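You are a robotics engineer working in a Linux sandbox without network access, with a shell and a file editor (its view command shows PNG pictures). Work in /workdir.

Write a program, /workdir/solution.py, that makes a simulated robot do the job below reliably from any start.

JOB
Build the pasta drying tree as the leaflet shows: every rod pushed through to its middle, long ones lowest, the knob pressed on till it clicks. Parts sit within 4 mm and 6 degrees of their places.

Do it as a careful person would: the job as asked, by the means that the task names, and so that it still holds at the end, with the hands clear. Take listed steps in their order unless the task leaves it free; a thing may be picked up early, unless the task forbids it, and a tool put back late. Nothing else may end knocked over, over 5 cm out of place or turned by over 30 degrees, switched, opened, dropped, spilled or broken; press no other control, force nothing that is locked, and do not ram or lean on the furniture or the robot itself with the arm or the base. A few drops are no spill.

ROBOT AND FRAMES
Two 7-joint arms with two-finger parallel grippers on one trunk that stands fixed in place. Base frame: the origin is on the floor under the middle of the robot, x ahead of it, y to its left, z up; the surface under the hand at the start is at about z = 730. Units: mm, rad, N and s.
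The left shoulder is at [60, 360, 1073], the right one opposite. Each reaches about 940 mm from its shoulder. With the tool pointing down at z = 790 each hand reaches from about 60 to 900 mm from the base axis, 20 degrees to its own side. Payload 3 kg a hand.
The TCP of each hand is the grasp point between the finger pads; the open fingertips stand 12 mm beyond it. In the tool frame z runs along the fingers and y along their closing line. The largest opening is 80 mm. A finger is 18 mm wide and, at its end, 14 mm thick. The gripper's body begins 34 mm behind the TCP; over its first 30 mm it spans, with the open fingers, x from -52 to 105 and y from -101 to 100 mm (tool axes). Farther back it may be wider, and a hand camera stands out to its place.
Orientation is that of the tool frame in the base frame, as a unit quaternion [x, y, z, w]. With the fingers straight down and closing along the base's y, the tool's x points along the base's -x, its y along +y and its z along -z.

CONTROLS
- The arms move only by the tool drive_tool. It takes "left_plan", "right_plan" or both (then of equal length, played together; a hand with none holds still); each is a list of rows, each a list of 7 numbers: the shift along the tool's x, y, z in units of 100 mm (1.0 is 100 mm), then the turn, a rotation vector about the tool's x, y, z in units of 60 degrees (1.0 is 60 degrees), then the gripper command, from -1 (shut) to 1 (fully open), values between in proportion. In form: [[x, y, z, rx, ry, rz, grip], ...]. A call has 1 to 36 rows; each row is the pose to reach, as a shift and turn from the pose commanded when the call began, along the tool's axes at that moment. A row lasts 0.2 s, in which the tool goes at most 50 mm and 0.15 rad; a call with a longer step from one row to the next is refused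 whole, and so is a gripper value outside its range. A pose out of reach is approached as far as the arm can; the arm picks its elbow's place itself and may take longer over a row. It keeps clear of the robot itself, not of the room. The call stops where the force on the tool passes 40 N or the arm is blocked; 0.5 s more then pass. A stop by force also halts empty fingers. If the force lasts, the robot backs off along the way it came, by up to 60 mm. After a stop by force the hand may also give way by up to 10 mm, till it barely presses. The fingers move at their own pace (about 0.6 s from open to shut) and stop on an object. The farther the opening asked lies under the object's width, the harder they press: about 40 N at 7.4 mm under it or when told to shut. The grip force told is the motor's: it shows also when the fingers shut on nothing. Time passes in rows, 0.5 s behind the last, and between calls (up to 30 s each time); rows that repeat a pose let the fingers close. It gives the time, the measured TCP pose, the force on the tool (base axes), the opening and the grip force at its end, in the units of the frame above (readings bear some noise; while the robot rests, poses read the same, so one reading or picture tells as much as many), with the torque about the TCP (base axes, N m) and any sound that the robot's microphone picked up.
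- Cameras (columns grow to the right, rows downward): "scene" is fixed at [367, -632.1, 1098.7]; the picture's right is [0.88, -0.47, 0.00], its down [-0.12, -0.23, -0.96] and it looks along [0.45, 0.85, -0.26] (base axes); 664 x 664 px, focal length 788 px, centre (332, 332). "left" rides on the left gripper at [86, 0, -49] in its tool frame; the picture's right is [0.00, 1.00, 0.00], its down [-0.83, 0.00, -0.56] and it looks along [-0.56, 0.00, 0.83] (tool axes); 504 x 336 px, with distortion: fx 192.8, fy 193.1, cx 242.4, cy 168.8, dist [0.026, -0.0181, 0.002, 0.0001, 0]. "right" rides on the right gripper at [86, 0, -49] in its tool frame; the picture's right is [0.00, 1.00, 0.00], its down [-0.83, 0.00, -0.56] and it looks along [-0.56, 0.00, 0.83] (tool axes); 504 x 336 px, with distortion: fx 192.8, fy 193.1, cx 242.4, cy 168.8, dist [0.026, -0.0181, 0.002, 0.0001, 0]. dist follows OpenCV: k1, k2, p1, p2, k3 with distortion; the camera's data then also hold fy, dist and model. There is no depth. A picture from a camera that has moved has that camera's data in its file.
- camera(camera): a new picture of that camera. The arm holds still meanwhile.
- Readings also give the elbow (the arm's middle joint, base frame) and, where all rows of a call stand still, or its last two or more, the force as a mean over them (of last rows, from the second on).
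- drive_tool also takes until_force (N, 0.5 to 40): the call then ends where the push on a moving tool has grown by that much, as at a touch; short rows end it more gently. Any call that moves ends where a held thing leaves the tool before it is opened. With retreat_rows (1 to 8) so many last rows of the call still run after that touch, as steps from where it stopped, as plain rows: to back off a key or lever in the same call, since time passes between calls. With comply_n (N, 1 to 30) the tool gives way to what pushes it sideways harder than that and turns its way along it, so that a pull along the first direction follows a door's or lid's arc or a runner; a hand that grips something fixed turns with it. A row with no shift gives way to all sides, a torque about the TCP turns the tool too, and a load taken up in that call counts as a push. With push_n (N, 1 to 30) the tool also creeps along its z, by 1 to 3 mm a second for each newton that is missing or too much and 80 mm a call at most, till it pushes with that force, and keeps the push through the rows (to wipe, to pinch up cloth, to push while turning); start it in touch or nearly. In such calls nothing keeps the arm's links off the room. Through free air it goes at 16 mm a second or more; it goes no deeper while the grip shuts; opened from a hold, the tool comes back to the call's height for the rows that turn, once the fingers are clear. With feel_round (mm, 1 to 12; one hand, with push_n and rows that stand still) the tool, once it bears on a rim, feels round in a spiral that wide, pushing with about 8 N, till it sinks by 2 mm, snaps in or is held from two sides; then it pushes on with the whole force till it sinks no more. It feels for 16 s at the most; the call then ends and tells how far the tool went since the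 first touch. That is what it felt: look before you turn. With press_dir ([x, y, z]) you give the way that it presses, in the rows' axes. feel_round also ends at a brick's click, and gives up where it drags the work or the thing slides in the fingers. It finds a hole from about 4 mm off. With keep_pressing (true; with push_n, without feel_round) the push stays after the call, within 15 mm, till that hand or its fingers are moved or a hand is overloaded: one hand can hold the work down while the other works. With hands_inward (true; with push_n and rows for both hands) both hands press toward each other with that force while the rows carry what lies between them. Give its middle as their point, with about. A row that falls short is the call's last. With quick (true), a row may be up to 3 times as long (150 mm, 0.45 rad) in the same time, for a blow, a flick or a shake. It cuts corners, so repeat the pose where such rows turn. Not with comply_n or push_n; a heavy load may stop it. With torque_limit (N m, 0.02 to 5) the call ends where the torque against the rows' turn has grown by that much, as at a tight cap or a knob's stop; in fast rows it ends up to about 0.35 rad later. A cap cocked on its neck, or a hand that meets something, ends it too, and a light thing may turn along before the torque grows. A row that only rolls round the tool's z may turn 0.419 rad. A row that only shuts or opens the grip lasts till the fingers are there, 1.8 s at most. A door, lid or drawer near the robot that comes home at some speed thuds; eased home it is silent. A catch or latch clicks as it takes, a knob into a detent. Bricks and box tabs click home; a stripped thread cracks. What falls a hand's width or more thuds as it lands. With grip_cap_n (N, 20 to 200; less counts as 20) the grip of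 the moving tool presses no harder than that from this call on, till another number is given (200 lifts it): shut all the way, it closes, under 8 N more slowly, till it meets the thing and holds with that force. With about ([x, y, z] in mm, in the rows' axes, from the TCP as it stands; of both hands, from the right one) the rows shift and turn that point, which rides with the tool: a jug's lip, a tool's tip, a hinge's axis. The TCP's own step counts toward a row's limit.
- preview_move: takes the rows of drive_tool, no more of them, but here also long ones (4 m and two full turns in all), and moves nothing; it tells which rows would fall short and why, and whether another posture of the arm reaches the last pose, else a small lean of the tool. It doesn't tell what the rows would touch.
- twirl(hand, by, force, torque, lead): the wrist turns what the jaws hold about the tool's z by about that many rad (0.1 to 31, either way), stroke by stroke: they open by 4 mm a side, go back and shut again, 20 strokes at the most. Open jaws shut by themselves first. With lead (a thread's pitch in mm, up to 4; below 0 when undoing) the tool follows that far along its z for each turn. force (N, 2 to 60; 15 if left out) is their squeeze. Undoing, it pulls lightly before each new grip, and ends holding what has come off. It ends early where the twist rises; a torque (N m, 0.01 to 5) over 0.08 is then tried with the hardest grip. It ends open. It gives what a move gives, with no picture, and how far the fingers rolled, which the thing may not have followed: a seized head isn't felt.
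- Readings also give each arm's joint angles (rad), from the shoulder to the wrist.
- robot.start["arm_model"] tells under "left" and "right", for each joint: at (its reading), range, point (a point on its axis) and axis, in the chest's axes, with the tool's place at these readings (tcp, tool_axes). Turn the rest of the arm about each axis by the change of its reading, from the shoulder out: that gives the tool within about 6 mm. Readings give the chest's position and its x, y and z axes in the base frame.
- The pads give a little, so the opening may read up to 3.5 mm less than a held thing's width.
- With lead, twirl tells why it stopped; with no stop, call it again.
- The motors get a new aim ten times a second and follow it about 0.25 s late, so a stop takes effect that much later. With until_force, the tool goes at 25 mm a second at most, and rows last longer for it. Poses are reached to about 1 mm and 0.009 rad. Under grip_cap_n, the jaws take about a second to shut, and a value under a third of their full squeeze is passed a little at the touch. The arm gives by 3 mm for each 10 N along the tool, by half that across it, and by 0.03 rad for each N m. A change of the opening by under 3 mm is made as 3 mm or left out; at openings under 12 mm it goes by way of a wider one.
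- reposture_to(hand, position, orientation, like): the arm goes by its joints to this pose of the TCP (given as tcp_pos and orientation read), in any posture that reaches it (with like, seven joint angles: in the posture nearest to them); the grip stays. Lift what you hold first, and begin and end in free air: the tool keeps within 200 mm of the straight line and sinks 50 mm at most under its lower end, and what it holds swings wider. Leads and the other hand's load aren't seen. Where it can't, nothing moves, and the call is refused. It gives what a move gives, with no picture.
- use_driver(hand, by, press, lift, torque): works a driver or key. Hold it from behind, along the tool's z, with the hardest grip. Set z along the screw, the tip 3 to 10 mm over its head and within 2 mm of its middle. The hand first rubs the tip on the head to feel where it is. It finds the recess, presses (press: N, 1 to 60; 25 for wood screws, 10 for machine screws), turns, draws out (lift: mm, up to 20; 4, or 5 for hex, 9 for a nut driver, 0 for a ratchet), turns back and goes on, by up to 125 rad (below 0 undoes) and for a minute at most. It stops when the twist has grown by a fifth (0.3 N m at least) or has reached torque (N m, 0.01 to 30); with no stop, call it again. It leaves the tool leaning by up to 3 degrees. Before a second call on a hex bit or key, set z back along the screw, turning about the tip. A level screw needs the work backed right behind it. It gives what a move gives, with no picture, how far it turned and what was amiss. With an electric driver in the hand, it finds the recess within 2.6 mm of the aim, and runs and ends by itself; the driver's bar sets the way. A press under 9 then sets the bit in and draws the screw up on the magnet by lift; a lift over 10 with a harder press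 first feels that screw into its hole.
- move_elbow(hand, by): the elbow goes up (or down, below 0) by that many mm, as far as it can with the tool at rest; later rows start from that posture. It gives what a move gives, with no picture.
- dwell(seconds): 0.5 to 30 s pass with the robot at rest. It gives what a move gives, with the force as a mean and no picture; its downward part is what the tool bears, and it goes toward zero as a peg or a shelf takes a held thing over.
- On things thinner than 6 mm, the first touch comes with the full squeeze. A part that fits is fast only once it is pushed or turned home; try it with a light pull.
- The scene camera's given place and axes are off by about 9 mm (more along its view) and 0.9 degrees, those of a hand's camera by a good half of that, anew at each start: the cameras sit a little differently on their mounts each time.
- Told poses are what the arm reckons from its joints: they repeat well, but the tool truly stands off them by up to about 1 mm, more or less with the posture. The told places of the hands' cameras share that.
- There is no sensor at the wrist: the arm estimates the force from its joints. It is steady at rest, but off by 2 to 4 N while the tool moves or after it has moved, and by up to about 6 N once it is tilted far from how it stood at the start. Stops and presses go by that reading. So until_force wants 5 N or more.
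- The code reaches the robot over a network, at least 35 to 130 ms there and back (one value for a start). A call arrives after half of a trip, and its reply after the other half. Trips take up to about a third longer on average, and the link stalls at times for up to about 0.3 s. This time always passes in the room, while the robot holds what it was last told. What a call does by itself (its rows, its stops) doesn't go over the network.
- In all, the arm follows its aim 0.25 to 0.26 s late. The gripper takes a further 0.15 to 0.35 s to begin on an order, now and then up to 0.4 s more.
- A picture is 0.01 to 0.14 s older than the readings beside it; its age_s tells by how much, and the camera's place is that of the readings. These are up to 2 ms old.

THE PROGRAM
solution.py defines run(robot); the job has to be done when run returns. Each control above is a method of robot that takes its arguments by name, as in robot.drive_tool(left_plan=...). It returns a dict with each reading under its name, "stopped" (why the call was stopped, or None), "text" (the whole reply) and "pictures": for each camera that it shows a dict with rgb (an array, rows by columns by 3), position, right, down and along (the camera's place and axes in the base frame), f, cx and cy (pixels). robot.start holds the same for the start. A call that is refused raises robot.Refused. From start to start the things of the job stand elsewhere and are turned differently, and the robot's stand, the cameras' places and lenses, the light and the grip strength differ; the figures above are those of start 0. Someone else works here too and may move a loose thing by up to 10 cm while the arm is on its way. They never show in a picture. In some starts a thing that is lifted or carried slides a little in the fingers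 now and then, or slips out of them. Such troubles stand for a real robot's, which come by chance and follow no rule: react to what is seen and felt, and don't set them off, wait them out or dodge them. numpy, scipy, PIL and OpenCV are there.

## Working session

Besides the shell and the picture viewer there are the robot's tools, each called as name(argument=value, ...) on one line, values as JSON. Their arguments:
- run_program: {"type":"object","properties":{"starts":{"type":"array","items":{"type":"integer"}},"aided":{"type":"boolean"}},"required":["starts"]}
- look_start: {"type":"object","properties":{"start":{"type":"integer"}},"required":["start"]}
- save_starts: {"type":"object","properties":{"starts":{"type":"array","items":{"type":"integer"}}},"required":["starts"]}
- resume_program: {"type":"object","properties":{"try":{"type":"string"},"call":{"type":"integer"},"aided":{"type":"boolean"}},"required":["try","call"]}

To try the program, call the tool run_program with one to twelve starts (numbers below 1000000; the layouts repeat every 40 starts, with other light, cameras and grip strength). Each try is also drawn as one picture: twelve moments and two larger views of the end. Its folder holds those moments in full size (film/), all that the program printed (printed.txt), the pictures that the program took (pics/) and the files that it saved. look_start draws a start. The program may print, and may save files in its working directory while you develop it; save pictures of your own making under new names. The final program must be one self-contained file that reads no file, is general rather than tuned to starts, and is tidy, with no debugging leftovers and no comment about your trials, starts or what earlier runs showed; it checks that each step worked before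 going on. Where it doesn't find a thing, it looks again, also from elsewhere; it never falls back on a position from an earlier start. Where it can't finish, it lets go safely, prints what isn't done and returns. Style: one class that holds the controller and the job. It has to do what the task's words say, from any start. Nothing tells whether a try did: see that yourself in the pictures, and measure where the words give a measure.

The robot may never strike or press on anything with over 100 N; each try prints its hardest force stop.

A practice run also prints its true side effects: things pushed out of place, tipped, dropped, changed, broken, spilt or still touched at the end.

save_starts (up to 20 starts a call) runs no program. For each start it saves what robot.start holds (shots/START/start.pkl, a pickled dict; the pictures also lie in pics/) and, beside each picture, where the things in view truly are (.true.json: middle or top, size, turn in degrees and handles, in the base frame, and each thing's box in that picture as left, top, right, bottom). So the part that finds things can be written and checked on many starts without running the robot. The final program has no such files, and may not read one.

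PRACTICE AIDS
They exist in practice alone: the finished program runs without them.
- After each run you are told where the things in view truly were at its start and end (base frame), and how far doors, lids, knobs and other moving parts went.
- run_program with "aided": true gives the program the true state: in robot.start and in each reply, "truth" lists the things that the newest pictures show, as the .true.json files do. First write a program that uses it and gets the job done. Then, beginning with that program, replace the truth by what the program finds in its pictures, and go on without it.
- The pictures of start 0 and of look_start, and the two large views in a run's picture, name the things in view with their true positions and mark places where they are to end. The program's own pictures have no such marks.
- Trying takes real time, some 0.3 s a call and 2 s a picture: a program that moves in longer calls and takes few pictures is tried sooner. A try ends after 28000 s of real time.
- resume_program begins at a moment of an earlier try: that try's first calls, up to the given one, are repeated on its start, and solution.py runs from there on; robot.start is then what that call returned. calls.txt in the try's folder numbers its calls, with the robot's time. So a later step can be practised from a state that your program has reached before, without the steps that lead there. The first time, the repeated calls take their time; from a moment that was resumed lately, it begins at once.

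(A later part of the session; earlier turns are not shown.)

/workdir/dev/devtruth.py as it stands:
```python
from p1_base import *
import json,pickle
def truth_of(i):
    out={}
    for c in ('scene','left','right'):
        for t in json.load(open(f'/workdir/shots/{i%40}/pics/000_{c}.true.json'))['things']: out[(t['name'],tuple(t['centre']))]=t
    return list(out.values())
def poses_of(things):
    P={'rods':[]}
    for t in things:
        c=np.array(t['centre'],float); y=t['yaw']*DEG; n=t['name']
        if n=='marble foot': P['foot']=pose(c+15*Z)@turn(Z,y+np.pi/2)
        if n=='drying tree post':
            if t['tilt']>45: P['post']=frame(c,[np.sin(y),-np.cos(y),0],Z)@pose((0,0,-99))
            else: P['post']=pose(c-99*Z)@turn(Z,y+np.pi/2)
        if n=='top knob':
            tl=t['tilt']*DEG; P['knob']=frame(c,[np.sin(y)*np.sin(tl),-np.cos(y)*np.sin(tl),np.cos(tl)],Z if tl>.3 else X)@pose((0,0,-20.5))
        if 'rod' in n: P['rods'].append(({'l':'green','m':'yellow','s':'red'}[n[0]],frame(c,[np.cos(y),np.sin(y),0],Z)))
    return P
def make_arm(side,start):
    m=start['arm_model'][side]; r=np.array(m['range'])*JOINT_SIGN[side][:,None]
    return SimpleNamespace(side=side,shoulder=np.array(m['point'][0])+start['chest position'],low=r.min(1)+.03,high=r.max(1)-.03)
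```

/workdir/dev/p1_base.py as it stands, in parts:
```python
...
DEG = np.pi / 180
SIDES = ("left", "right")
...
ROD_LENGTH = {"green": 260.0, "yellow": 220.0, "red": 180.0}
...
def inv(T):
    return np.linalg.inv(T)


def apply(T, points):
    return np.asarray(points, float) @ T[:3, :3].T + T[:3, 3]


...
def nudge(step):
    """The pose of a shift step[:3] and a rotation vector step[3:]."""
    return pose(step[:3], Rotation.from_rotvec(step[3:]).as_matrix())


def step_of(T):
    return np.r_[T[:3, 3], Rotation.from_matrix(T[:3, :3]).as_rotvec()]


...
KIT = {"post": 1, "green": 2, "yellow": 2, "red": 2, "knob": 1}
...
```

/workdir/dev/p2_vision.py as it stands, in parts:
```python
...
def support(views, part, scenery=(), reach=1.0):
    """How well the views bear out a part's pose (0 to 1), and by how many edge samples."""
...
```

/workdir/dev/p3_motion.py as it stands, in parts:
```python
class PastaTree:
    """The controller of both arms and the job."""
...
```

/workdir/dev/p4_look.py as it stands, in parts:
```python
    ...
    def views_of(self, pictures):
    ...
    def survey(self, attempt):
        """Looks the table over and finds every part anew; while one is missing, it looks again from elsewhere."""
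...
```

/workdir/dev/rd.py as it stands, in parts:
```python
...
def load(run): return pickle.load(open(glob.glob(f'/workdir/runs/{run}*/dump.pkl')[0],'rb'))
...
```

```bash
cd /workdir && cat dev/p3_motion.py dev/p5_plan.py
```

```text
class PastaTree:
    """The controller of both arms and the job."""

    def __init__(self, robot):
        self.robot = robot
        self.random = np.random.default_rng(0)
        self.arms = {}
        for side in SIDES:
            model = robot.start["arm_model"][side]
            ends = np.array(model["range"]) * JOINT_SIGN[side][:, None]
            self.arms[side] = SimpleNamespace(
                side=side, shoulder=np.add(model["point"][0], robot.start["chest position"]),
                low=ends.min(1) + 0.04, high=ends.max(1) - 0.04, opening=80.0, held=None, origin=None)
        self.clicked = False
        self.knob_moves = 0
        self.take_readings(robot.start)
        for arm in self.arms.values():
            arm.aim = arm.tool
        self.cameras = {name: SimpleNamespace(pose=T, told=T, gain=1.0) for name, T in
                        (("left", MOUNT), ("right", MOUNT), ("scene", told_pose(robot.start["pictures"]["scene"])))}
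        self.parts = []
        self.keep_out = []
        self.near_edge = 0.0
        self.fixtures = [block(np.eye(4), (700, 0, TABLE_Z - 200), (1500, 1500, 200))]

    # ------------------------------------------------------------ driving the arms

    def take_readings(self, reply):
        self.reply = reply
        self.clicked |= bool(re.search(r"heard:.*(snap|click)", reply["text"]))
        for side, arm in self.arms.items():
            arm.tool = pose(reply[side + "_tcp_pos"], Rotation.from_quat(reply[side + "_orientation"]).as_matrix())
            arm.q = np.array(reply[side + "_joint angles"]) * JOINT_SIGN[side]
            arm.width = reply[side + "_gripper_width"]
            arm.force = np.array(reply[side + "_wrist_force"])

    def drive(self, arm, tools, **options):
        """Plays these tool poses as rows. Tells whether the arm got through them."""
        for first in range(0, len(tools), 36):
            rows = [[*(step_of(inv(arm.aim) @ tool) / np.repeat((100, 60 * DEG), 3)).tolist(), arm.opening / 40 - 1]
                    for tool in tools[first:first + 36]]
            self.take_readings(self.robot.drive_tool(**{arm.side + "_plan": rows}, **options))
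            if self.reply["stopped"] or "out of reach" in self.reply["text"]:
                arm.aim = arm.tool
                return False
            arm.aim = tools[first:first + 36][-1]
        return True

    @staticmethod
    def straight(start, end, stride=30.0):
        distance, angle = apart(start, end)
        count = int(np.ceil(max(distance / stride, angle / (stride * 0.004), 1e-6)))
        return [between(start, end, (k + 1) / count) for k in range(count)]

    def line(self, arm, tool, stride=30.0, **options):
        return self.drive(arm, self.straight(arm.aim, tool, stride), **options)

    def set_jaws(self, arm, opening, **options):
        arm.opening = float(np.clip(opening, 0, 80))
        self.drive(arm, [arm.aim] * 2, **options)

    # ------------------------------------------------------------ keeping clear

    def other(self, arm):
        return self.arms[SIDES[arm.side == "left"]]

    def obstacles(self, arm, without=()):
        """Everything that this arm has to keep clear of, as blocks; without names parts or the other arm."""
        blocks, other = self.fixtures + self.keep_out, self.other(arm)
        if not among(other, without):
            blocks = blocks + arm_blocks(other, other.q)
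        for part in self.parts:
            if part is not arm.held and not among(part, without):
                blocks = blocks + part_blocks(part.kind, self.place_of(part))
        return blocks

    def place_of(self, part):
        """A part's pose in the base frame; that of a held part is kept in the tool's frame."""
        return part.pose if part.hand is None else part.hand.aim @ part.pose

    @staticmethod
    def hand_shape(arm):
        shape = hand_balls(max(arm.opening, arm.width))
        return shape if arm.held is None else np.r_[shape, moved_balls(arm.held.pose, part_balls(arm.held.kind))]

    @staticmethod
    def room(arm, q, shape, blocks):
        """The clearance of the whole arm at these postures; the links get an extra allowance."""
        links = link_poses(arm.shoulder, q)
        return np.minimum(clearance(moved_balls(links[..., 7, :, :], shape), blocks),
                          clearance(arm_balls(links), blocks) - 5)

    def good_postures(self, arm, tool, blocks, near=None):
        """Clear postures for a tool pose with their costs, the best first."""
        q = postures(arm, tool)
        gap = clearance(arm_balls(link_poses(arm.shoulder, q)), blocks)
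        cost = strain(arm, q) + (np.maximum(45 - gap, 0) / 30) ** 2
        if near is not None:
            cost = cost + 0.04 * ((q - near) ** 2).sum(1)
        order = [k for k in np.argsort(cost) if gap[k] > 12]
        return q[order], cost[order]

    def posture_for(self, arm, tools, blocks, near=None):
        """The best posture at the first of these poses from which the arm can follow the others."""
        candidates, costs = self.good_postures(arm, tools[0], blocks, near)
        steps = [T for a, b in zip(tools, tools[1:]) for T in self.straight(a, b, 40)]
        best, tried = (None, np.inf), []
        for q, cost in zip(candidates, costs):
            if cost >= best[1] or len(tried) == 4:
                break
            if any(abs(q - other).max() < 0.4 for other in tried):
                continue
            tried.append(q)
            path = follow(arm, q, [tools[0]] + steps)
            if path is not None and clearance(arm_balls(link_poses(arm.shoulder, path)), blocks).min() > 10:
                cost += strain(arm, path).max() - strain(arm, q)
                best = min(best, (q, cost), key=lambda pair: pair[1])
        return best

    def route(self, arm, goal):
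        """Clear joint waypoints from here to the goal, or None; a load stays low and over the board if it can."""
        shape, blocks = self.hand_shape(arm), self.obstacles(arm)
        ends = np.array([arm.q, goal])
        end_tools = link_poses(arm.shoulder, ends)[:, 7]
        end_room = self.room(arm, ends, shape, blocks)
        nodes = list(ends)
        for q, tool in zip(ends, end_tools):
            for shift in (60 * Z, 140 * Z, 240 * Z, 120 * Z - 90 * X, -90 * tool[:3, 2], 80 * Z - 120 * tool[:3, 2]):
                path = follow(arm, q, self.straight(tool, shifted(tool, shift), 60))
                nodes += [] if path is None else [path[-1]]
        pairs = np.array(nodes)[self.random.integers(len(nodes), size=(2, 200))]
        mixed = pairs[0] + (pairs[1] - pairs[0]) * self.random.random((200, 1))
        mixed += self.random.normal(size=mixed.shape) * self.random.uniform(0.05, 0.45, (200, 1))
        direct = np.linspace(arm.q, goal, 160)
        aside = np.linalg.pinv(jacobian(link_poses(arm.shoulder, direct)))[..., :3] @ self.random.normal(0, 0.22, (160, 3, 1))
        nodes = np.r_[nodes, np.clip(np.r_[mixed, direct + aside[..., 0]], arm.low + 0.1, arm.high - 0.1)]
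        load = np.r_[0 * Z if arm.held is None else middle_of(arm.held.kind, arm.held.pose), 1]
        end_loads = end_tools[:, :3] @ load

        def is_clear(q, margin, over_table):
            tools = link_poses(arm.shoulder, q)[:, 7]
            away = np.linalg.norm(tools[:, None, :3, 3] - end_tools[:, :3, 3], axis=-1)
            clear = self.room(arm, q, shape, blocks) > np.minimum(margin, (end_room - 1.5 + 0.15 * away).min(1))
            if over_table:
                x, _, z = (tools[:, :3] @ load).T
                clear &= (x > min(end_loads[:, 0].min() - 25, self.near_edge)) & (z < end_loads[:, 2].max() + 130)
            return clear

        for margin, care in [(25, 0), (15, 0)] if arm.held is None else [(25, 1), (22, 0.1), (15, 0)]:
            usable = nodes[is_clear(nodes, margin, care) | (np.arange(len(nodes)) < 2)]
            loads = link_poses(arm.shoulder, usable)[:, 7, :3] @ load
            risk = (np.maximum(loads[:, 2] - BOARD_Z, 80) / 150) ** 2 + (np.maximum(self.near_edge + 60 - loads[:, 0], 0) / 60) ** 2
            length = np.linalg.norm((usable[:, None] - usable) * (2, 2, 1.5, 1.5, 1, 1, 0.6), axis=-1) + 0.2
            length += care * cdist(loads, loads) * (risk[:, None] + risk) / 400
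            checked = set()
            for _ in range(150 if care else 400):
                _, before = csgraph.dijkstra(length, indices=1, return_predecessors=True)
                if before[0] < 0:
                    break
                path = [0]
                while path[-1] != 1:
                    path.append(before[path[-1]])
                for a, b in zip(path, path[1:]):
                    count = int(np.linalg.norm(usable[a] - usable[b]) / 0.03) + 3
                    if (a, b) not in checked and not is_clear(np.linspace(usable[a], usable[b], count), margin, care).all():
                        length[a, b] = length[b, a] = 0
                        break
                    checked.add((a, b))
                else:
                    return usable[path[1:]]
        return None

    def travel(self, arm, goal, make_way=True):
        """Takes the arm through free air to a posture."""
        waypoints = self.route(arm, goal)
        if waypoints is None and make_way and self.other(arm).held is None:
            self.park(self.other(arm), make_way=False)
            waypoints = self.route(arm, goal)
        if waypoints is None:
            raise Setback(f"there is no clear way for the {arm.side} arm")
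        for start, end in zip([arm.q, *waypoints], waypoints):
            count = int(abs((end - start) * (1, 1, 1, 1, 0.8, 1, 0.5)).max() / 0.9) + 1
            for q in np.linspace(start, end, count + 1)[1:]:
                tool = link_poses(arm.shoulder, q)[7]
                try:
                    self.take_readings(self.robot.reposture_to(
                        hand=arm.side, position=tool[:3, 3].tolist(), like=(q * JOINT_SIGN[arm.side]).tolist(),
                        orientation=Rotation.from_matrix(tool[:3, :3]).as_quat().tolist()))
                    arm.aim = arm.tool if self.reply["stopped"] else tool
                except self.robot.Refused as refusal:
                    print('REFUSED', refusal)
                    count = int(abs(q - arm.q).max() / 0.04) + 1
                    self.drive(arm, list(link_poses(arm.shoulder, np.linspace(arm.q, q, count + 1)[1:])[:, 7]))
                if apart(arm.aim, tool)[0] > 5 or self.reply["stopped"]:
                    raise Setback(f"the {arm.side} arm stopped on its way: {self.reply['stopped']}")

    def park(self, arm, make_way=True):
        """Takes a hand up and aside; with a load it stays over the table."""
        side = np.sign(arm.shoulder[1])
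        place = frame((430, 500 * side, 1110) if arm.held is None else (self.near_edge + 60, 300 * side, 1120), -Z, -X)
        if apart(arm.aim, place)[0] > 10:
            q, _ = self.posture_for(arm, [place], self.obstacles(arm, [self.other(arm)]), arm.q)
            if q is None:
                raise Setback(f"the {arm.side} arm can't get out of the way")
            self.travel(arm, q, make_way)

    def sweep(self, arm, q, tools):
        """The postures along straight lines from q through these poses, or None if the arm can't follow."""
        ends = [link_poses(arm.shoulder, q)[7], *tools]
        return follow(arm, q, [T for a, b in zip(ends, ends[1:]) for T in self.straight(a, b, 40)])

    def approach(self, arm, plan):
        """Travels to where a plan begins, after the other arm has left the room that the plan needs."""
        other = self.other(arm)
        if self.room(arm, self.sweep(arm, plan.q, plan.tools), self.hand_shape(arm), arm_blocks(other, other.q)).min() < 20:
            self.park(other)
        self.travel(arm, plan.q)

    def withdraw(self, arm):
        """Draws an open hand back from whatever is near, along its fingers if that way is clear."""
        shape, blocks, back = self.hand_shape(arm), self.obstacles(arm), -arm.aim[:3, 2]

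        def merit(tool):
            path = follow(arm, arm.q, np.linspace(arm.aim, tool, 9)[1:])
            return -np.inf if path is None else np.minimum(self.room(arm, path, shape, blocks), 2).sum()

        self.line(arm, max((shifted(arm.aim, HOVER * unit(way)) for way in (back, back + Z, Z, Z - X, -X)), key=merit), 15)

    def take_viewpoint(self, arm, sights, wishes, slopes, distance, reserved=(), unlike=()):
        """Brings a hand's camera to look from as near to one of the wished directions as it can.

        sights pairs points with the blocks that must not hide them; the camera aims at the first.
        """
        shape, blocks, target = self.hand_shape(arm), [*self.obstacles(arm), *reserved], sights[0][0]
        options = []
        for bearing, slope, far in itertools.product(np.arange(0, 360, 15) * DEG, np.multiply(slopes, DEG), (1, 1.25, 1.6)):
            along = np.array((np.cos(slope) * np.cos(bearing), np.cos(slope) * np.sin(bearing), -np.sin(slope)))
            cost = (min(angle_between(along, wish) for wish in wishes) / 0.45) ** 2 + 2 * (far - 1)
            options.append((cost, frame(target - along * distance * far, along, np.cross(Z, along))))
        best = (None, np.inf)
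        for cost, camera in sorted(options, key=lambda option: option[0]):
            if cost > min(best[1], 16):
                break
            lines = [(np.linspace(camera[:3, 3], point, 25)[:-4], screens) for point, screens in sights]
            if any(clearance(np.c_[line, np.full(len(line), 8.0)], screens) < 0 for line, screens in lines):
                continue
            for roll in np.arange(8) * 45 * DEG:
                tool = camera @ turn(Z, roll) @ turn(X, -5 * DEG) @ inv(self.cameras[arm.side].pose)
                total = cost + sum(4 * np.exp(-(apart(tool, other)[1] / 0.9) ** 2) for other in unlike)
                if total < best[1] and clearance(moved_balls(tool, shape), blocks) > 28:
                    q, extra = self.good_postures(arm, tool, blocks, arm.q)
                    if len(q) and total + extra[0] < best[1]:
                        best = (q[0], total + extra[0])
        if best[0] is None:
            raise Setback(f"the {arm.side} camera can't get a view")
        self.travel(arm, best[0], make_way=False)

    # ------------------------------------------------------------ planning

    def find(self, kind):
        return next(part for part in self.parts if part.kind == kind)

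    def seats_for(self, step, part):
        """The poses in which a step's part may end, each with the pose from which it goes in; a long way costs more."""
        ends = self.find(step.base).pose @ step.place @ symmetries(step.kind)
        starts = ends @ pose((step.depth + STAND_OFF) * Z)
        ways = np.linalg.norm((starts - self.place_of(part))[:, :3, 3], axis=1)
        return [SimpleNamespace(pose=end, start=start, cost=(way - ways.min()) / 130) for end, start, way in zip(ends, starts, ways)]

    def resting_seats(self, part):
        """Poses just above free places on the board where a part can be laid down."""
        board, foot = self.find("board").pose, self.find("foot").pose
        things = [shape for other in self.parts if other is not part for shape in part_blocks(other.kind, self.place_of(other))][1:]
        if part.kind == "knob":
            things.append(block(foot, (0, 0, 0), (0, 0, 200), ROD_LENGTH["green"] / 2))
        middle, height = middle_of(part.kind, np.eye(4)), {"post": POST_HALF, "knob": 15}.get(part.kind, ROD_RADIUS)
        seats = []
        for x, y, way in itertools.product(range(-110, 60, 40), range(-330, 331, 30), ring(8)):
            T = board @ frame((x, y, height + 12), way, Z) @ pose(-middle)
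            shape = moved_balls(T, part_balls(part.kind))
            if (abs(apply(inv(board), shape[:, :3])[:, :2]) < np.subtract(BOARD_HALF, 5)).all():
                cost = tightness(clearance(shape, things), 50) + x / 100 + 1.1 + self.random.random()
                cost += (part.kind == "knob") * 1.5 * (1 + way[0])
                seats += [SimpleNamespace(pose=T @ turn(Z, roll * DEG), start=shifted(T @ turn(Z, roll * DEG), LIFT * Z), cost=cost)
                          for roll in range(0, 360, 90 if part.kind == "post" else 360)]
        return sorted(seats, key=lambda seat: seat.cost)[:48]

    def plan_placing(self, arm, grip, opening, seats, blocks):
        """The seat that suits this grip best, with the tool's poses and first posture, and its cost."""
        starts, ends = (np.array([getattr(seat, end) for seat in seats]) @ grip for end in ("start", "pose"))
        aways = ends @ pose(-HOVER * Z)
        sweep = np.r_[np.linspace(starts, ends, 5), np.linspace(ends, aways, 4)[1:]]
        gaps = clearance(moved_balls(sweep, hand_balls(opening)), blocks).min(0)

        def search(seat, tools):
            bound = max(least_strain(arm, tool) for tool in tools[:2])
            yield bound
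            q, cost = self.posture_for(arm, tools, blocks)
            yield max(cost - bound, 0)
            return SimpleNamespace(seat=seat, tools=tools, q=q)

        return cheapest((seat.cost + tightness(gap - 3, 20), search(seat, tools))
                        for seat, gap, *tools in zip(seats, gaps, starts, ends, aways))

    def plan_picking(self, part, lift, seats=None):
        """The arm and grasp by which a part is best taken, moved by lift and brought to one of the seats."""
        blocks = self.obstacles(self.arms["left"], (part, self.arms["right"]))
        own = part_blocks(part.kind, part.pose)
        grasps = grasps_of(part.kind)
        upright = part.pose if part.kind == "post" else frame(part.pose[:3, 3], part.pose[:3, 2], Z + 0.01 * X)

        @functools.cache
        def placing_cost(side, k):
            grip = inv(squared(inv(grasps[k].pose))) if part.kind == "post" else grasps[k].pose
            return self.plan_placing(self.arms[side], grip, grasps[k].opening, seats, blocks)[1] if seats else 0

        def search(arm, k, T):
            tool = T @ grasps[k].pose
            tools = [tool @ pose(-HOVER * Z), tool, shifted(tool, lift)]
            bound = least_strain(arm, tool)
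            yield bound
            shape = moved_balls(np.linspace(tool, [tools[0], tools[2]], 4), hand_balls(grasps[k].opening))
            yield tightness(clearance(shape, blocks).min(), 10)
            yield tightness(clearance(moved_balls(tool, PALM), own) - 3, 12)
            yield placing_cost(arm.side, k)
            q, cost = self.posture_for(arm, tools, blocks)
            yield max(cost - bound, 0)
            return SimpleNamespace(arm=arm, part=part, turned=T, grasp=grasps[k], tools=tools, q=q)

        searches = []
        for T in upright @ symmetries(part.kind):
            for k, option in enumerate(grasps):
                closing, pointing = T[2, :3] @ option.pose[:3, 1:3]
                if abs(closing) < 0.72 and pointing < 0.1:
                    searches += [(option.cost + 5 * closing ** 2, search(arm, k, T)) for arm in self.arms.values()]
        return cheapest(searches)
```

```bash
cd /workdir && cat dev/p6_job.py dev/hooks.py
```

```text
    # ------------------------------------------------------------ handling parts

    def holds(self, arm, kind):
        low, high = GRIP_WIDTH[kind]
        return low < arm.width < high

    def take(self, plan):
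        """Grasps a part as planned, following it with the hand's camera on the way down."""
        arm, part, grip = plan.arm, plan.part, plan.grasp.pose
        part.pose = plan.turned
        self.set_jaws(arm, plan.grasp.opening)
        self.approach(arm, plan)
        for back in (HOVER / 2, 0):
            views = self.look(arm.side, self.other(arm).side, "scene")
            score = max(refit(views, part, RESTING, self.parts, other_poses(part)), support(views[:1], part, self.parts)[0])
            distance, angle = apart(part.pose @ grip, plan.tools[1])
            if score < SEEN[part.kind] or distance > 12 or angle > 0.25:
                raise Setback(f"the {part.kind} part has been moved")
            goal = part.pose @ grip @ pose(-back * Z)
            if not self.line(arm, goal, 10, until_force=20 if part.kind == "post" else 12) and apart(arm.tool, goal)[0] > 5:
                plan.grasp.cost += 3
                raise Setback(f"the hand did not get down to the {part.kind} part")
        self.set_jaws(arm, 0)
        if not self.holds(arm, part.kind):
            plan.grasp.cost += 3
            raise Setback(f"the fingers missed the {part.kind} part")
        part.pose, part.hand, arm.held, arm.origin = inv(grip), arm, part, arm.aim
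        loosened(part)

    def lift(self, arm):
        """Lifts what the hand has grasped and sees how a rod or the post sits in the fingers."""
        part, planned = arm.held, arm.held.pose
        if not self.line(arm, shifted(arm.aim, LIFT * Z), 12) or not self.holds(arm, part.kind):
            raise Setback(f"the {part.kind} part did not come up")
        if part.kind != "knob" and refit(self.look(*CAMERAS), part, FREE, self.parts, other_poses(part)) < SEEN[part.kind]:
            part.pose = planned

    def let_go(self, arm):
        if arm.held is not None:
            arm.held.pose = self.place_of(arm.held)
            arm.held.hand = arm.held = None
        self.set_jaws(arm, max(arm.width + 18, arm.opening, 28))
        self.withdraw(arm)

    def plan_held(self, arm, seats):
        return self.plan_placing(arm, inv(arm.held.pose), arm.width + 18, seats, self.obstacles(arm, [self.other(arm)]))[0]

    def lay_down(self, arm, seats=None):
        """Lays the held part on one of the seats; else on a free place of the board, or a rod where it came from."""
        origin = arm.origin @ arm.held.pose
        back = SimpleNamespace(pose=shifted(origin, 12 * Z), start=shifted(origin, LIFT * Z), cost=12 * (arm.held.kind not in ROD_LENGTH))
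        plan = self.plan_held(arm, seats or [back, *self.resting_seats(arm.held)])
        if plan is None:
            raise Setback(f"there is no place to lay the {arm.held.kind} part down")
        self.approach(arm, plan)
        self.line(arm, shifted(plan.tools[1], -15 * Z), 10, until_force=6)
        self.let_go(arm)

    def move_over(self, part):
        """Lays a part where it can be grasped better."""
        seats = self.resting_seats(part)
        plan, _ = self.plan_picking(part, LIFT * Z, seats)
        if plan is None:
            raise Setback(f"no hand can get at the {part.kind} part")
        self.take(plan)
        self.lift(plan.arm)
        self.lay_down(plan.arm, seats)
        refit(self.look(*CAMERAS), part, FREE, self.parts, other_poses(part))

    def align(self, step, arm, seat, earlier):
        """Steers the held part to just before its hole, in line with it. Gives how far out it then is."""
        part, out = arm.held, step.depth + 6
        for trial in range(6):
            now = self.measure(step, part, trial == 0, earlier)
            goal = self.find(step.base).pose @ seat @ pose(out * Z)
            if step.kind in ROUND:
                goal = frame(goal[:3, 3], goal[:3, 2], now[:3, 0])
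            lead = pose(-Z * (step.depth - POST_HALF if step.kind in ROD_LENGTH else TENON_LENGTH * (step.kind == "post")))
            miss = step_of(inv(goal @ lead) @ now @ lead)
            slack = 0.5 + 0.3 * trial
            aside, askew = np.linalg.norm(miss[:2]), np.linalg.norm(miss[3:]) / (4 if step.kind == "knob" else 1)
            if aside < slack and askew < slack * DEG and abs(miss[2]) < 3:
                return out + miss[2]
            tool = goal @ inv(now) @ arm.aim
            path = self.sweep(arm, arm.q, [tool, shifted(tool, -out * goal[:3, 2])])
            if path is None or self.room(arm, path, hand_balls(arm.width), self.obstacles(arm, [self.other(arm)])).min() < 0:
                raise Setback(f"the {part.kind} part has turned too far in the fingers")
            if not self.line(arm, tool, 8, until_force=10):
                raise Setback(f"the hand stopped on its way to the {step.base}")
        raise Setback(f"the {part.kind} part does not come into line")

    def slide(self, step, arm, axis, out, goal):
        """Slides the held part along the axis from so far out to the goal. Gives where it then is."""
        base = self.find(step.base)
        self.line(arm, shifted(arm.aim, (goal - out) * axis), 6, until_force=7 if step.kind in ROD_LENGTH else 12)
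        if not self.holds(arm, step.kind):
            raise Setback(f"the {step.kind} part has slipped out")
        now = self.measure(step, arm.held)
        return (now[:3, 3] - (base.pose @ step.place)[:3, 3]) @ axis

    def enter(self, step, arm):
        """Brings the held part to its hole and a little way into it. Gives the way out and how far out it is."""
        plan = self.plan_held(arm, self.seats_for(step, arm.held))
        if plan is None:
            raise Setback(f"the {step.kind} part can't be put in with this grasp")
        base = self.find(step.base)
        seat = inv(base.pose) @ plan.seat.pose
        self.approach(arm, plan)
        self.watch(step, arm)
        for trial in range(3):
            earlier = []
            if trial or step.kind == "knob":
                earlier = self.look(self.other(arm).side)
                self.watch(step, arm, anew=True)
            out = self.align(step, arm, seat, earlier)
            axis, clear = (base.pose @ seat)[:3, 2], arm.aim
            try:
                out = self.slide(step, arm, axis, out, step.depth - 8)
                if step.depth - 4.5 < out < step.depth - 2:  # The post gives within its play before a rod slides.
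                    out = self.slide(step, arm, axis, out, out - 6)
                if out < step.depth - 4.5:
                    return axis, out
            except Setback:
                self.line(arm, shifted(clear, 10 * axis), 6)
                raise
            self.line(arm, shifted(clear, 10 * axis), 6)
        raise Setback(f"the {step.kind} part does not go into its hole")

    def push_home(self, step, arm, axis, out):
        """Pushes a part that has entered its hole to its place, and the knob on till it clicks."""
        if step.kind == "knob":
            self.line(arm, shifted(arm.aim, -out * axis), 3)
            for _ in range(7):
                if self.clicked or arm.force @ axis > 28 or not self.line(arm, shifted(arm.aim, -3 * axis), 3):
                    break
            self.line(arm, shifted(arm.aim, max((arm.tool - arm.aim)[:3, 3] @ axis - 2, 0) * axis), 5)
            return
        beyond, halts = 2.0 * (step.kind == "post"), 0
        while abs(out) > 0.8 and halts < 3:
            goal = np.sign(out) * max(abs(out) - 50, -beyond)
            before, out = out, self.slide(step, arm, axis, out, goal)
            halts += abs(out - goal) > 4 or abs(before) < 4

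    def press_knob(self, knob):
        """Presses on the knob's tip with shut fingers."""
        tip = apply(knob.pose, KNOB_OUTLINE[-1, 0] * Z)
        seats = [SimpleNamespace(pose=T, start=shifted(T, 30 * Z), cost=lean / 0.2)
                 for way, lean in itertools.product(ring(8), (0, 0.2, 0.4)) for T in [frame(tip, -Z, way) @ turn(Y, lean)]]
        options = [(self.plan_placing(arm, pose(-12 * Z), 0, seats, self.obstacles(arm, (knob, self.other(arm)))), arm)
                   for arm in self.arms.values()]
        (plan, _), arm = min(options, key=lambda option: option[0][1])
        if plan is None:
            raise Setback("no hand can press on the knob")
        self.set_jaws(arm, 0)
        self.approach(arm, plan)
        self.line(arm, shifted(plan.tools[1], -25 * Z), 3, until_force=34)
        self.clicked |= arm.force[2] > 30
        self.line(arm, shifted(arm.aim, 50 * Z), 10)

    # ------------------------------------------------------------ the job

    def part_in(self, step):
        """The resting part that is in this step's hole, and how far it stands out."""
        for base, part in itertools.product(self.parts, repeat=2):
            if (base.kind, part.kind) == (step.base, step.kind) and base.hand is None and part.hand is None:
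                out, aside, angle = misfit(step, base.pose, part.pose)
                if abs(out) < step.depth - 2 and aside < 4 and angle < (14 if step.kind == "knob" else 6) * DEG:
                    return part, out
        return None, np.inf

    def is_done(self, step):
        return abs(self.part_in(step)[1]) < 2.8 and (self.clicked or step.kind != "knob")

    def fetch(self, step):
        """Lifts a loose part for a step in a grasp that suits its place. Gives the arm."""
        for arm in self.arms.values():
            if arm.held is not None:
                self.lay_down(arm)
        used = [self.part_in(other)[0] for other in STEPS]
        loose = [part for part in self.parts if part.kind == step.kind and not among(part, used)]
        if not loose:
            raise Setback(f"the {step.kind} part is not to be seen")
        for _ in range(3):
            plan, _ = min((self.plan_picking(part, LIFT * Z, self.seats_for(step, part)) for part in loose), key=lambda option: option[1])
            if plan is not None:
                self.take(plan)
                self.lift(plan.arm)
                return plan.arm
            self.move_over(loose[0])
        raise Setback(f"the {step.kind} part can't be grasped")

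    def knob_is_free(self, knob):
        """Whether a hand will still get at the knob with ease once the post and the rods are in."""
        resting, foot = self.parts, self.find("foot").pose
        self.parts = [part for part in resting if part.kind not in ("post", *ROD_LENGTH)]
        self.parts += [new_part(step.kind, foot @ step.place) for step in STEPS[:-1]]
        cost = self.plan_picking(knob, LIFT * Z, self.seats_for(STEPS[-1], knob))[1]
        self.parts = resting
        return cost < 6.5

    def free_knob(self):
        """Moves the knob aside if the tree would be in its way."""
        knob = next((part for part in self.parts if part.kind == "knob"), None)
        if knob and not self.part_in(STEPS[-1])[0] and all(arm.held is None for arm in self.arms.values()):
            while self.knob_moves < 4 and not self.knob_is_free(knob):
                self.knob_moves += 1
                self.move_over(knob)

    def do(self, step):
        """Does one step, or mends it where the part is in its hole but not home."""
        part, out = self.part_in(step)
        if part is None:
            self.clicked &= step.kind != "knob"
            arm = self.fetch(step)
            axis, out = self.enter(step, arm)
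        elif step.kind == "knob":
            return self.press_knob(part)
        else:
            axis = (self.find(step.base).pose @ step.place)[:3, 2]
            plan, _ = self.plan_picking(part, -out * axis)
            if plan is None:
                raise Setback(f"no hand can get at the {step.kind} part")
            arm = plan.arm
            self.take(plan)
        held = arm.held
        try:
            if part is not None:
                self.watch(step, arm)
            self.push_home(step, arm, axis, out)
        finally:
            self.let_go(arm)
        self.measure(step, held)

    def recover(self):
        """After a setback: an empty hand opens and draws back, and a loaded one lays its part down."""
        for arm in sorted(self.arms.values(), key=lambda arm: arm.held is not None):
            self.set_jaws(arm, arm.opening)
            if arm.held is not None and self.holds(arm, arm.held.kind):
                with contextlib.suppress(Setback):
                    self.lay_down(arm)
                self.set_jaws(arm, arm.opening)
                if arm.held is None or self.holds(arm, arm.held.kind):
                    continue
            self.let_go(arm)

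    def run(self):
        best, stalls = -1, 0
        for attempt in range(30):
            try:
                self.survey(attempt)
                if all(map(self.is_done, STEPS)):
                    break
                if not self.is_done(STEPS[1]):
                    self.free_knob()
                for step in STEPS:
                    for _ in range(3):
                        if not self.is_done(step):
                            self.do(step)
                    if not self.is_done(step):
                        raise Setback(f"{step.name} did not work")
            except Setback as setback:
                print(f"Setback: {setback}; looking again.")
                self.recover()
            done = sum(map(self.is_done, STEPS))
            best, stalls = max(best, done), (stalls + 1) * (done <= best)
            if stalls == 7:
                break
        self.finish()

    def finish(self):
        """Lowers and lets go what is still held, takes the hands clear and tells what is not done."""
        for arm in self.arms.values():
            if arm.held is not None:
                self.line(arm, shifted(arm.aim, (TABLE_Z - arm.aim[2, 3]) * Z), 10, until_force=6)
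                self.let_go(arm)
            try:
                self.park(arm)
            except Setback as setback:
                print(f"While clearing the hands: {setback}.")
        undone = [step.name for step in STEPS if not self.is_done(step)]
        print("Not done: " + "; ".join(undone) if undone else "The drying tree is built.")


def run(robot):
    PastaTree(robot).run()
import pickle,time,traceback,sys
_log=open('log.txt','w'); _S=[None]; _dump=[]
np.set_printoptions(precision=1,suppress=True,linewidth=200)
def note(*a):
    s=_S[0]; print(f"{s.reply.get('clock',0):6.1f}" if s and hasattr(s,'reply') else '',*a,file=_log,flush=True)
def _wrap(name,after=None,before=None):
    f=getattr(PastaTree,name)
    def g(s,*a,**k):
        if before: before(s,*a,**k)
        t=time.process_time(); r=f(s,*a,**k); s._dt=time.process_time()-t
        if after: after(s,r,*a,**k)
        return r
    setattr(PastaTree,name,g)
def _state(s): return dict(parts=[(p.kind,p.pose,p.hand and p.hand.side) for p in s.parts],cams={k:(c.pose,c.gain) for k,c in s.cameras.items()},arms={k:(a.tool,a.q,a.width,a.opening,a.aim) for k,a in s.arms.items()})
def _views(s,pictures): s._n=len(_dump); _dump.append((pictures,_state(s)))
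_wrap('views_of',before=_views)
def _look(s,r,*n): s._v=r
_wrap('look',_look)
_refit=refit
def refit(views,part,leeway,scenery,starts=()):
    b=part.pose; r=_refit(views,part,leeway,scenery,starts); d=step_of(inv(b)@part.pose)
    if len(views)<5 or r<.36 or np.linalg.norm(d[:3])>3: note(f' refit#{_S[0]._n} {part.kind} {"held" if part.hand else ""} s={r:.2f} n={support(views,part,scenery)[1]} moved',d[:3],d[3:]/DEG)
    return r
def _meas(s,r,step,part,*a):
    base=s.find(step.base); o,a,g=misfit(step,base.pose,r); v=s._v
    lead=step.depth-POST_HALF if step.kind in ROD_LENGTH else TENON_LENGTH*(step.kind=='post')
    L=inv(base.pose@step.place)@r; tip=apply(L,-lead*Z)
    note(f' meas#{s._n} out={o:.1f} tip',tip[:2],f'ang={g/DEG:.2f} s',*(f'{support([w],t,s.parts)[0]:.2f}/{support([w],t,s.parts)[1]}' for t in (part,base) for w in v),'base',(base.pose@step.place)[:3,3],'F',part.hand.force if part.hand else '')
_wrap('measure',_meas)
def _drv(s,r,arm,tools,**k):
    h=re.findall('heard:.*',s.reply['text'])
    if not r or h: note(' drive',arm.side,r,str(s.reply['stopped'])[:90],h,'F',arm.force,'left %.1f'%apart(arm.tool,tools[-1])[0],'w',arm.width,[l for l in s.reply['text'].split('\n') if 'reach' in l][:1])
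_wrap('drive',_drv)
def _pp(s,r,part,lift,seats=None):
    p=r[0]
    if p is None: note(f'plan {part.kind} NONE {s._dt:.0f}s'); return
    G=p.grasp.pose; note(f"plan {part.kind} {p.arm.side} at{G[2,3]:.0f} tilt{np.degrees(np.arcsin(-G[2,2])):.0f} cam{np.sign(G[2,0]):+.0f} lean{np.degrees(np.arcsin(p.tools[1][2,1])):.0f} op{p.grasp.opening:.0f} c{r[1]:.1f} {s._dt:.0f}s at",p.tools[1][:3,3])
_wrap('plan_picking',_pp)
_wrap('take',lambda s,r,p:note(' took w',p.arm.width,'err',(p.arm.tool-p.tools[1])[:3,3]))
_wrap('do',before=lambda s,st:note('DO',st.name))
_wrap('lay_down',before=lambda s,*a:note('LAY DOWN'))
_wrap('press_knob',lambda s,r,k:note('pressed',s.clicked))
_wrap('watch',lambda s,r,st,a,**x:note(f' watch {s._dt:.0f}s cam',(s.other(a).aim@MOUNT)[:3,3],'holder z',a.aim[:3,2]))
_wrap('survey',lambda s,r,a:note(f'SURVEY {s._dt:.0f}s',[(p.kind,*apply(p.pose,Z*{'post':99,'knob':20.5}.get(p.kind,0)).round().astype(int).tolist()) for p in s.parts[1:]],[round(float(s.part_in(st)[1]),1) for st in STEPS]))
def _rt(s,r,arm,goal):
    if arm.held is not None: note(f' route {s._dt:.0f}s',None if r is None else [(T@arm.held.pose)[:3,3].round().astype(int).tolist() for T in link_poses(arm.shoulder,np.r_[[arm.q],r])[:,7]])
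_wrap('route',_rt)
_wrap('recover',before=lambda s:note('SETBACK',sys.exc_info()[1],[f.name for f in traceback.extract_tb(sys.exc_info()[2]) if f.name!='g'][1:]))
def run(robot):
    s=_S[0]=PastaTree(robot)
    exec(open('/workdir/dev/extra.py').read(),globals(),{'s':s})
    try: s.run()
    finally: pickle.dump((robot.start,_dump),open('dump.pkl','wb'))
```

```bash
cd /workdir/dev && cat rd.py t25.py t15.py lg.sh build.sh; ls
```

```text
"""Offline access to a run's dump: s,views = at(run,index[,state_index])"""
import sys,pickle,time,glob,functools as _f; sys.path.insert(0,'/workdir/dev')
exec(''.join(open(f'/workdir/dev/{f}.py').read() for f in ('p1_base','p2_vision','p3_motion','p4_look','p5_plan','p6_job')))
_v=open('/workdir/dev/vis.py').read(); exec(_v[_v.index('def overlay'):])
np.set_printoptions(precision=2,suppress=True,linewidth=200)
@_f.lru_cache(2)
def load(run): return pickle.load(open(glob.glob(f'/workdir/runs/{run}*/dump.pkl')[0],'rb'))
def at(run,n,later=0):
    start,dump=load(run); s=PastaTree(SimpleNamespace(start=start)); pics,st=dump[n]; st2=dump[min(n+later,len(dump)-1)][1]
    for k,(T,g) in st2['cams'].items(): s.cameras[k].pose=T; s.cameras[k].gain=g
    for k,a in s.arms.items(): a.tool,a.q,a.width,a.opening,a.aim=st['arms'][k]
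    for k,T,h in st2['parts']:
        p=new_part(k,T); s.parts.append(p)
        if h: p.hand=s.arms[h]; p.hand.held=p
    if s.parts: s.near_edge=s.parts[0].pose[0,3]-150
    return s,s.views_of(pics)
if __name__=='__main__':
    # rd.py run later n n n ... -> dev/v/m.png
    ims=[]
    for n in sys.argv[3:]:
        s,V=at(sys.argv[1],int(n),int(sys.argv[2]))
        for v in V:
            im=overlay(v,[p for p in s.parts if p.kind not in('board','leaflet')],2,scenery=s.parts,screens=True); cv2.putText(im,n,(5,25),0,.9,(255,255,0),2); ims.append(im)
    sheet('m',ims,2,(780,520))
from rd import *
run=sys.argv[1]; ims=[]
for n,later in ((0,0),(7,1),(21,1)):
    s,V=at(run,n,8 if n==0 else later); v=[v for v in V if v.chain[-1] is s.cameras['scene']][0]
    print(step_of(inv(s.cameras['scene'].told)@s.cameras['scene'].pose)*[1,1,1,57,57,57],s.cameras['scene'].gain,[(p.kind,'%.2f/%d'%support([v],p,s.parts)) for p in s.parts])
    ims.append(overlay(v,s.parts,2,scenery=s.parts)[500:1250])
sheet('m',ims[1:],1)
"""offline survey on the recorded datasets; supports of true and absent parts"""
from rd import *
from devtruth import truth_of
rng=np.random.default_rng(0)
def offline(d):
    start,log,parts=pickle.load(open(d+'/survey.pkl','rb'))
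    s=PastaTree(SimpleNamespace(start=start)); keep=[]
    def overview(middle,scatter):
        if keep: return []
        V=[]
        for pics,st in log[1:8]:
            for k,a in s.arms.items():
                a.tool,a.q,a.width=st[k][:3]
            V+=s.views_of(pics)
        keep.extend(V); return V
    s.overview=overview; s.survey(0); return s,keep
if __name__=='__main__':
  T={};A={}
  for d in sorted(glob.glob('/workdir/runs/017_*')+glob.glob('/workdir/runs/018_*'))[eval(sys.argv[1])]:
    i=int(d.split('start')[1]); s,V=offline(d); th=truth_of(i); row=[]
    for p in s.parts:
        if p.kind not in KIT: continue
        c=apply(p.pose,Z*{'post':99,'knob':20.5}.get(p.kind,0)); e=min(np.linalg.norm(c-t['centre']) for t in th); sc=support(V,p,s.parts)[0]
        row.append(f'{p.kind[0]} {sc:.2f} e{e:.1f}'); T.setdefault(p.kind,[]).append(sc)
        for v in V[:6]:
            if support([v],p,s.parts)[1]>25: T.setdefault(p.kind+'1',[]).append(refit([v],new_part(p.kind,p.pose),RESTING,[q for q in s.parts if q is not p]))
        for k in range(6):
            q=new_part(p.kind,shifted(p.pose,np.r_[rng.uniform(-100,100,2),0])); rest=[x for x in s.parts if x is not p]
            if any(x.kind==q.kind and np.linalg.norm(x.pose[:3,3]-q.pose[:3,3])<45 for x in s.parts): continue
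            if k<2: A.setdefault(p.kind,[]).append(refit(V,q,FREE,rest,other_poses(q)))
            else: A.setdefault(p.kind+'1',[]).append(refit([V[k]],q,RESTING,rest,other_poses(q)))
    print(i,*row,sep=' | ')
  for k in T: print(k,'true',np.percentile(T[k],(0,5,50)),'absent',np.percentile(A[k],(50,90,100)))
#!/bin/sh
# lg.sh run_start : the notable lines of a log
grep -E "SETBACK|refit.*s=0.[01]|drive|pressed|LAY|plan (post|knob)|NONE|REFUSED" /workdir/runs/$1/log.txt | cut -c1-${2:-150} | uniq -f1 | head -${3:-30}
#!/bin/sh
# build.sh        -> the clean solution.py ;  build.sh dev -> the same with the logging hooks
cd /workdir/dev
cat p1_base.py p2_vision.py p3_motion.py p4_look.py p5_plan.py p6_job.py > ../solution.py
[ "$1" = dev ] && printf '\n\nexec(open("/workdir/dev/hooks.py").read())\n' >> ../solution.py
python3 -m py_compile ../solution.py
__pycache__
build.sh
devtruth.py
ed.py
exp1.py
extra.py
geo.py
hooks.py
kin.py
lay.py
lg.sh
mont.py
p1_base.py
p2_vision.py
p3_motion.py
p4_look.py
p5_plan.py
p6_job.py
probe.py
rd.py
t1.py
t10.py
t11.py
t12.py
t13.py
t14.py
t15.py
t16.py
t17.py
t18.py
t19.py
t2.py
t20.py
t21.py
t22.py
t23.py
t24.py
t25.py
t3.py
t4.py
t5.py
t6.py
t7.py
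t8.py
t9.py
v
vis.py
```

```bash
cd /workdir/dev && cat > t26.py <<'EOF'
"""offline first survey on all datasets: per-camera calibration and support"""
from rd import *
from devtruth import truth_of
import os
def data(d):
    if os.path.exists(d+'/survey.pkl'):
        start,log,parts=pickle.load(open(d+'/survey.pkl','rb')); return start,[(p,{k:st[k][:3] for k in SIDES}) for p,st in log[1:8]]
    start,dump=pickle.load(open(d+'/dump.pkl','rb')); return start,[(p,{k:st['arms'][k][:3] for k in SIDES}) for p,st in dump[1:8]]
def offline(d,spoil=None):
    start,log=data(d)
    s=PastaTree(SimpleNamespace(start=start)); keep=[]
    if spoil is not None:
        for k,c in s.cameras.items(): c.pose=c.told=c.told@nudge(spoil[k])
    def overview(middle,scatter):
        if keep: return []
        V=[]
        for pics,st in log:
            for k,a in s.arms.items(): a.tool,a.q,a.width=st[k]
            V+=s.views_of(pics)
        keep.extend(V); return V
    s.overview=overview; s.survey(0); return s,keep
def sets():
    seen={}
    for d in sorted(glob.glob('/workdir/runs/0*_start*')):
        if int(d.split('/')[-1][:3])>=17 and (os.path.exists(d+'/survey.pkl') or os.path.exists(d+'/dump.pkl')): seen.setdefault(int(d.split('start')[1]),d)
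    return list(seen.items())
def report(i,s,V,dt):
    th=truth_of(i%40); P=[p for p in s.parts if p.kind in KIT]
    e=[min(np.linalg.norm(apply(p.pose,Z*{'post':99,'knob':20.5}.get(p.kind,0))-t['centre']) for t in th) for p in P]
    row=[]
    for k,c in s.cameras.items():
        v=[w for w in V if w.chain[-1] is c]; d=step_of(inv(c.told)@c.pose)
        row.append(f'{k[0]} {np.linalg.norm(d[:3]):4.1f}mm {np.linalg.norm(d[3:])/DEG:.1f}d foot{support(v,s.parts[1],s.parts)[0]:.2f} rods{np.mean([support(v,p,s.parts)[0] for p in P if p.kind in ROD_LENGTH]):.2f}')
    print(i,len(P),f'err{max(e):.1f}',*row,f'{dt:.0f}s',sep=' | ',flush=True)
if __name__=='__main__':
    for i,d in sets()[eval(sys.argv[1])]:
        t=time.time(); s,V=offline(d); report(i,s,V,time.time()-t)
EOF
export OMP_NUM_THREADS=1 OPENBLAS_NUM_THREADS=1; (python3 t26.py 'slice(0,None,2)' > /tmp/a.txt 2>&1 &  python3 t26.py 'slice(1,None,2)' > /tmp/b.txt 2>&1; wait); cat /tmp/a.txt /tmp/b.txt; ./lg.sh 028_start57; echo; ./lg.sh 028_start67
```

```text
40 | 8 | err1.6 | l  9.0mm 0.3d foot0.79 rods0.38 | r 10.9mm 0.5d foot0.78 rods0.54 | s 11.9mm 0.9d foot0.53 rods0.40 | 16s
42 | 8 | err2.4 | l  3.4mm 0.2d foot0.81 rods0.42 | r  4.7mm 0.5d foot0.82 rods0.58 | s  8.7mm 0.5d foot0.57 rods0.45 | 17s
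44 | 8 | err4.1 | l 10.9mm 0.3d foot0.74 rods0.48 | r  7.9mm 0.4d foot0.72 rods0.54 | s 11.9mm 0.8d foot0.47 rods0.40 | 19s
46 | 8 | err2.1 | l 14.2mm 0.1d foot0.74 rods0.33 | r  4.9mm 0.5d foot0.76 rods0.52 | s  5.6mm 1.5d foot0.59 rods0.41 | 18s
48 | 8 | err2.1 | l 12.1mm 0.7d foot0.80 rods0.41 | r  3.0mm 0.4d foot0.76 rods0.55 | s  8.0mm 0.7d foot0.66 rods0.50 | 18s
50 | 8 | err1.4 | l  3.0mm 0.2d foot0.77 rods0.39 | r  2.5mm 0.5d foot0.82 rods0.56 | s  6.3mm 1.2d foot0.47 rods0.42 | 18s
52 | 8 | err1.6 | l  3.4mm 0.4d foot0.75 rods0.42 | r  9.6mm 0.5d foot0.81 rods0.55 | s 14.9mm 0.5d foot0.52 rods0.45 | 17s
54 | 8 | err1.2 | l  1.8mm 0.6d foot0.78 rods0.40 | r  5.8mm 0.7d foot0.73 rods0.48 | s 17.4mm 1.5d foot0.52 rods0.54 | 17s
67 | 8 | err1.8 | l  8.4mm 0.8d foot0.75 rods0.42 | r  3.2mm 0.9d foot0.76 rods0.55 | s  7.5mm 1.3d foot0.47 rods0.37 | 16s
82 | 8 | err1.4 | l 10.0mm 0.5d foot0.77 rods0.39 | r  4.3mm 0.3d foot0.75 rods0.48 | s 31.4mm 1.6d foot0.32 rods0.09 | 27s
94 | 8 | err1.5 | l  7.7mm 0.6d foot0.80 rods0.45 | r  7.0mm 0.2d foot0.78 rods0.52 | s  6.9mm 0.9d foot0.56 rods0.37 | 15s
41 | 8 | err2.5 | l  9.3mm 0.9d foot0.76 rods0.40 | r 10.4mm 0.8d foot0.79 rods0.56 | s 12.0mm 0.8d foot0.51 rods0.48 | 16s
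43 | 8 | err1.7 | l  7.7mm 0.5d foot0.78 rods0.42 | r 15.9mm 0.3d foot0.79 rods0.52 | s  6.2mm 0.6d foot0.55 rods0.44 | 17s
45 | 8 | err1.2 | l  8.4mm 0.6d foot0.82 rods0.50 | r  6.6mm 0.3d foot0.79 rods0.52 | s 14.3mm 0.5d foot0.60 rods0.36 | 18s
47 | 8 | err1.6 | l  5.8mm 0.2d foot0.74 rods0.36 | r  9.0mm 0.3d foot0.77 rods0.49 | s 12.6mm 0.7d foot0.49 rods0.51 | 18s
49 | 8 | err1.5 | l  6.3mm 0.5d foot0.76 rods0.40 | r  6.2mm 0.8d foot0.78 rods0.50 | s  8.2mm 1.2d foot0.53 rods0.44 | 16s
51 | 8 | err1.6 | l  4.9mm 0.3d foot0.77 rods0.39 | r  5.6mm 0.5d foot0.77 rods0.57 | s 13.8mm 0.6d foot0.48 rods0.45 | 17s
76 | 8 | err1.5 | l  9.4mm 0.3d foot0.80 rods0.43 | r  7.5mm 0.3d foot0.75 rods0.52 | s 19.2mm 0.8d foot0.42 rods0.38 | 16s
57 | 8 | err2.4 | l  6.1mm 0.7d foot0.76 rods0.43 | r  8.7mm 0.4d foot0.72 rods0.47 | s 10.5mm 0.6d foot0.59 rods0.41 | 18s
80 | 8 | err2.1 | l  2.0mm 0.5d foot0.74 rods0.43 | r  5.0mm 0.3d foot0.70 rods0.49 | s 11.3mm 0.8d foot0.50 rods0.43 | 17s
90 | 8 | err1.2 | l  9.8mm 0.9d foot0.80 rods0.43 | r 15.7mm 0.2d foot0.78 rods0.49 | s  7.1mm 0.7d foot0.64 rods0.46 | 17s
  30.3 plan knob NONE 13s
  30.3 plan knob left at26 tilt-0 cam+1 lean-2 op53 c8.5 6s at [707.4 228.7 761. ]
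  74.7 LAY DOWN
  85.9  drive left False stopped in row 7 (left hand): the force on the tool changed by as much as was asked; the c [] F [-1.1  1.   3.5] left 4.4 w 3
  89.1 plan knob left at27 tilt10 cam+1 lean0 op49 c2.1 1s at [613.6 260.7 762.4]
  89.1 plan post left at106 tilt-0 cam+1 lean1 op50 c2.2 1s at [811.  185.7 765.1]
 324.9 SETBACK the post or the part for it is not where it should be ['do', 'enter', 'align', 'measure']
 334.9 LAY DOWN
 344.1  drive right False stopped in row 6 (right hand): the force on the tool changed by as much as was asked; the  [] F [ 1.1 -0.4  1.7] left 2.6 w 
 533.5 plan knob left at27 tilt10 cam+1 lean0 op49 c2.8 1s at [610.3 259.6 761.1]
 554.2 SETBACK there is no clear way for the left arm ['do', 'enter', 'approach', 'travel']
 587.9 LAY DOWN
 593.2  drive left False stopped in row 8 (left hand): the force on the tool changed by as much as was asked; the c [] F [-0.7  0.7  1.2] left 4.4 w 2
 636.1 plan knob left at27 tilt10 cam+1 lean-0 op49 c2.9 1s at [613.6 230.7 760.9]
 708.3  drive left True None ['heard: snap'] F [-2.7 -2.3 18.7] left 6.9 w 29.3 []
 713.1 SETBACK the post or the part for it is not where it should be ['do', 'measure']

  33.6 plan knob left at25 tilt-10 cam+1 lean0 op49 c6.5 4s at [700.3 222.8 761.8]
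  33.6 plan post left at155 tilt-0 cam+1 lean-1 op50 c4.0 2s at [831.7 268.4 765.6]
 317.0 SETBACK the left arm stopped on its way: stopped (right hand): the held thing left the tool; the commanded pose is now the measured one ['do', 
 365.2  refit#71 red  s=0.10 n=470 moved [1.2 1.4 3.1] [0.1 1.9 0. ]
 365.2  refit#71 knob  s=0.13 n=135 moved [ 0.4 37.1 31.4] [109.2  -3.1 -11.9]
 469.0 plan knob left at25 tilt-9 cam+1 lean3 op53 c12.6 11s at [705.8 198.6 762.1]
 537.4 SETBACK the knob part has turned too far in the fingers ['do', 'enter', 'align']
 543.3 LAY DOWN
 553.3  drive left False stopped in row 8 (left hand): the force on the tool changed by as much as was asked; the c [] F [-1.1 -0.1  1.8] left 4.5 w 3
 602.1 plan knob left at27 tilt10 cam+1 lean-0 op49 c2.2 1s at [622.8 271.3 762.3]
 665.5  drive left True None ['heard: snap'] F [ 0.4 -2.2 15.2] left 5.8 w 29.5 []
```

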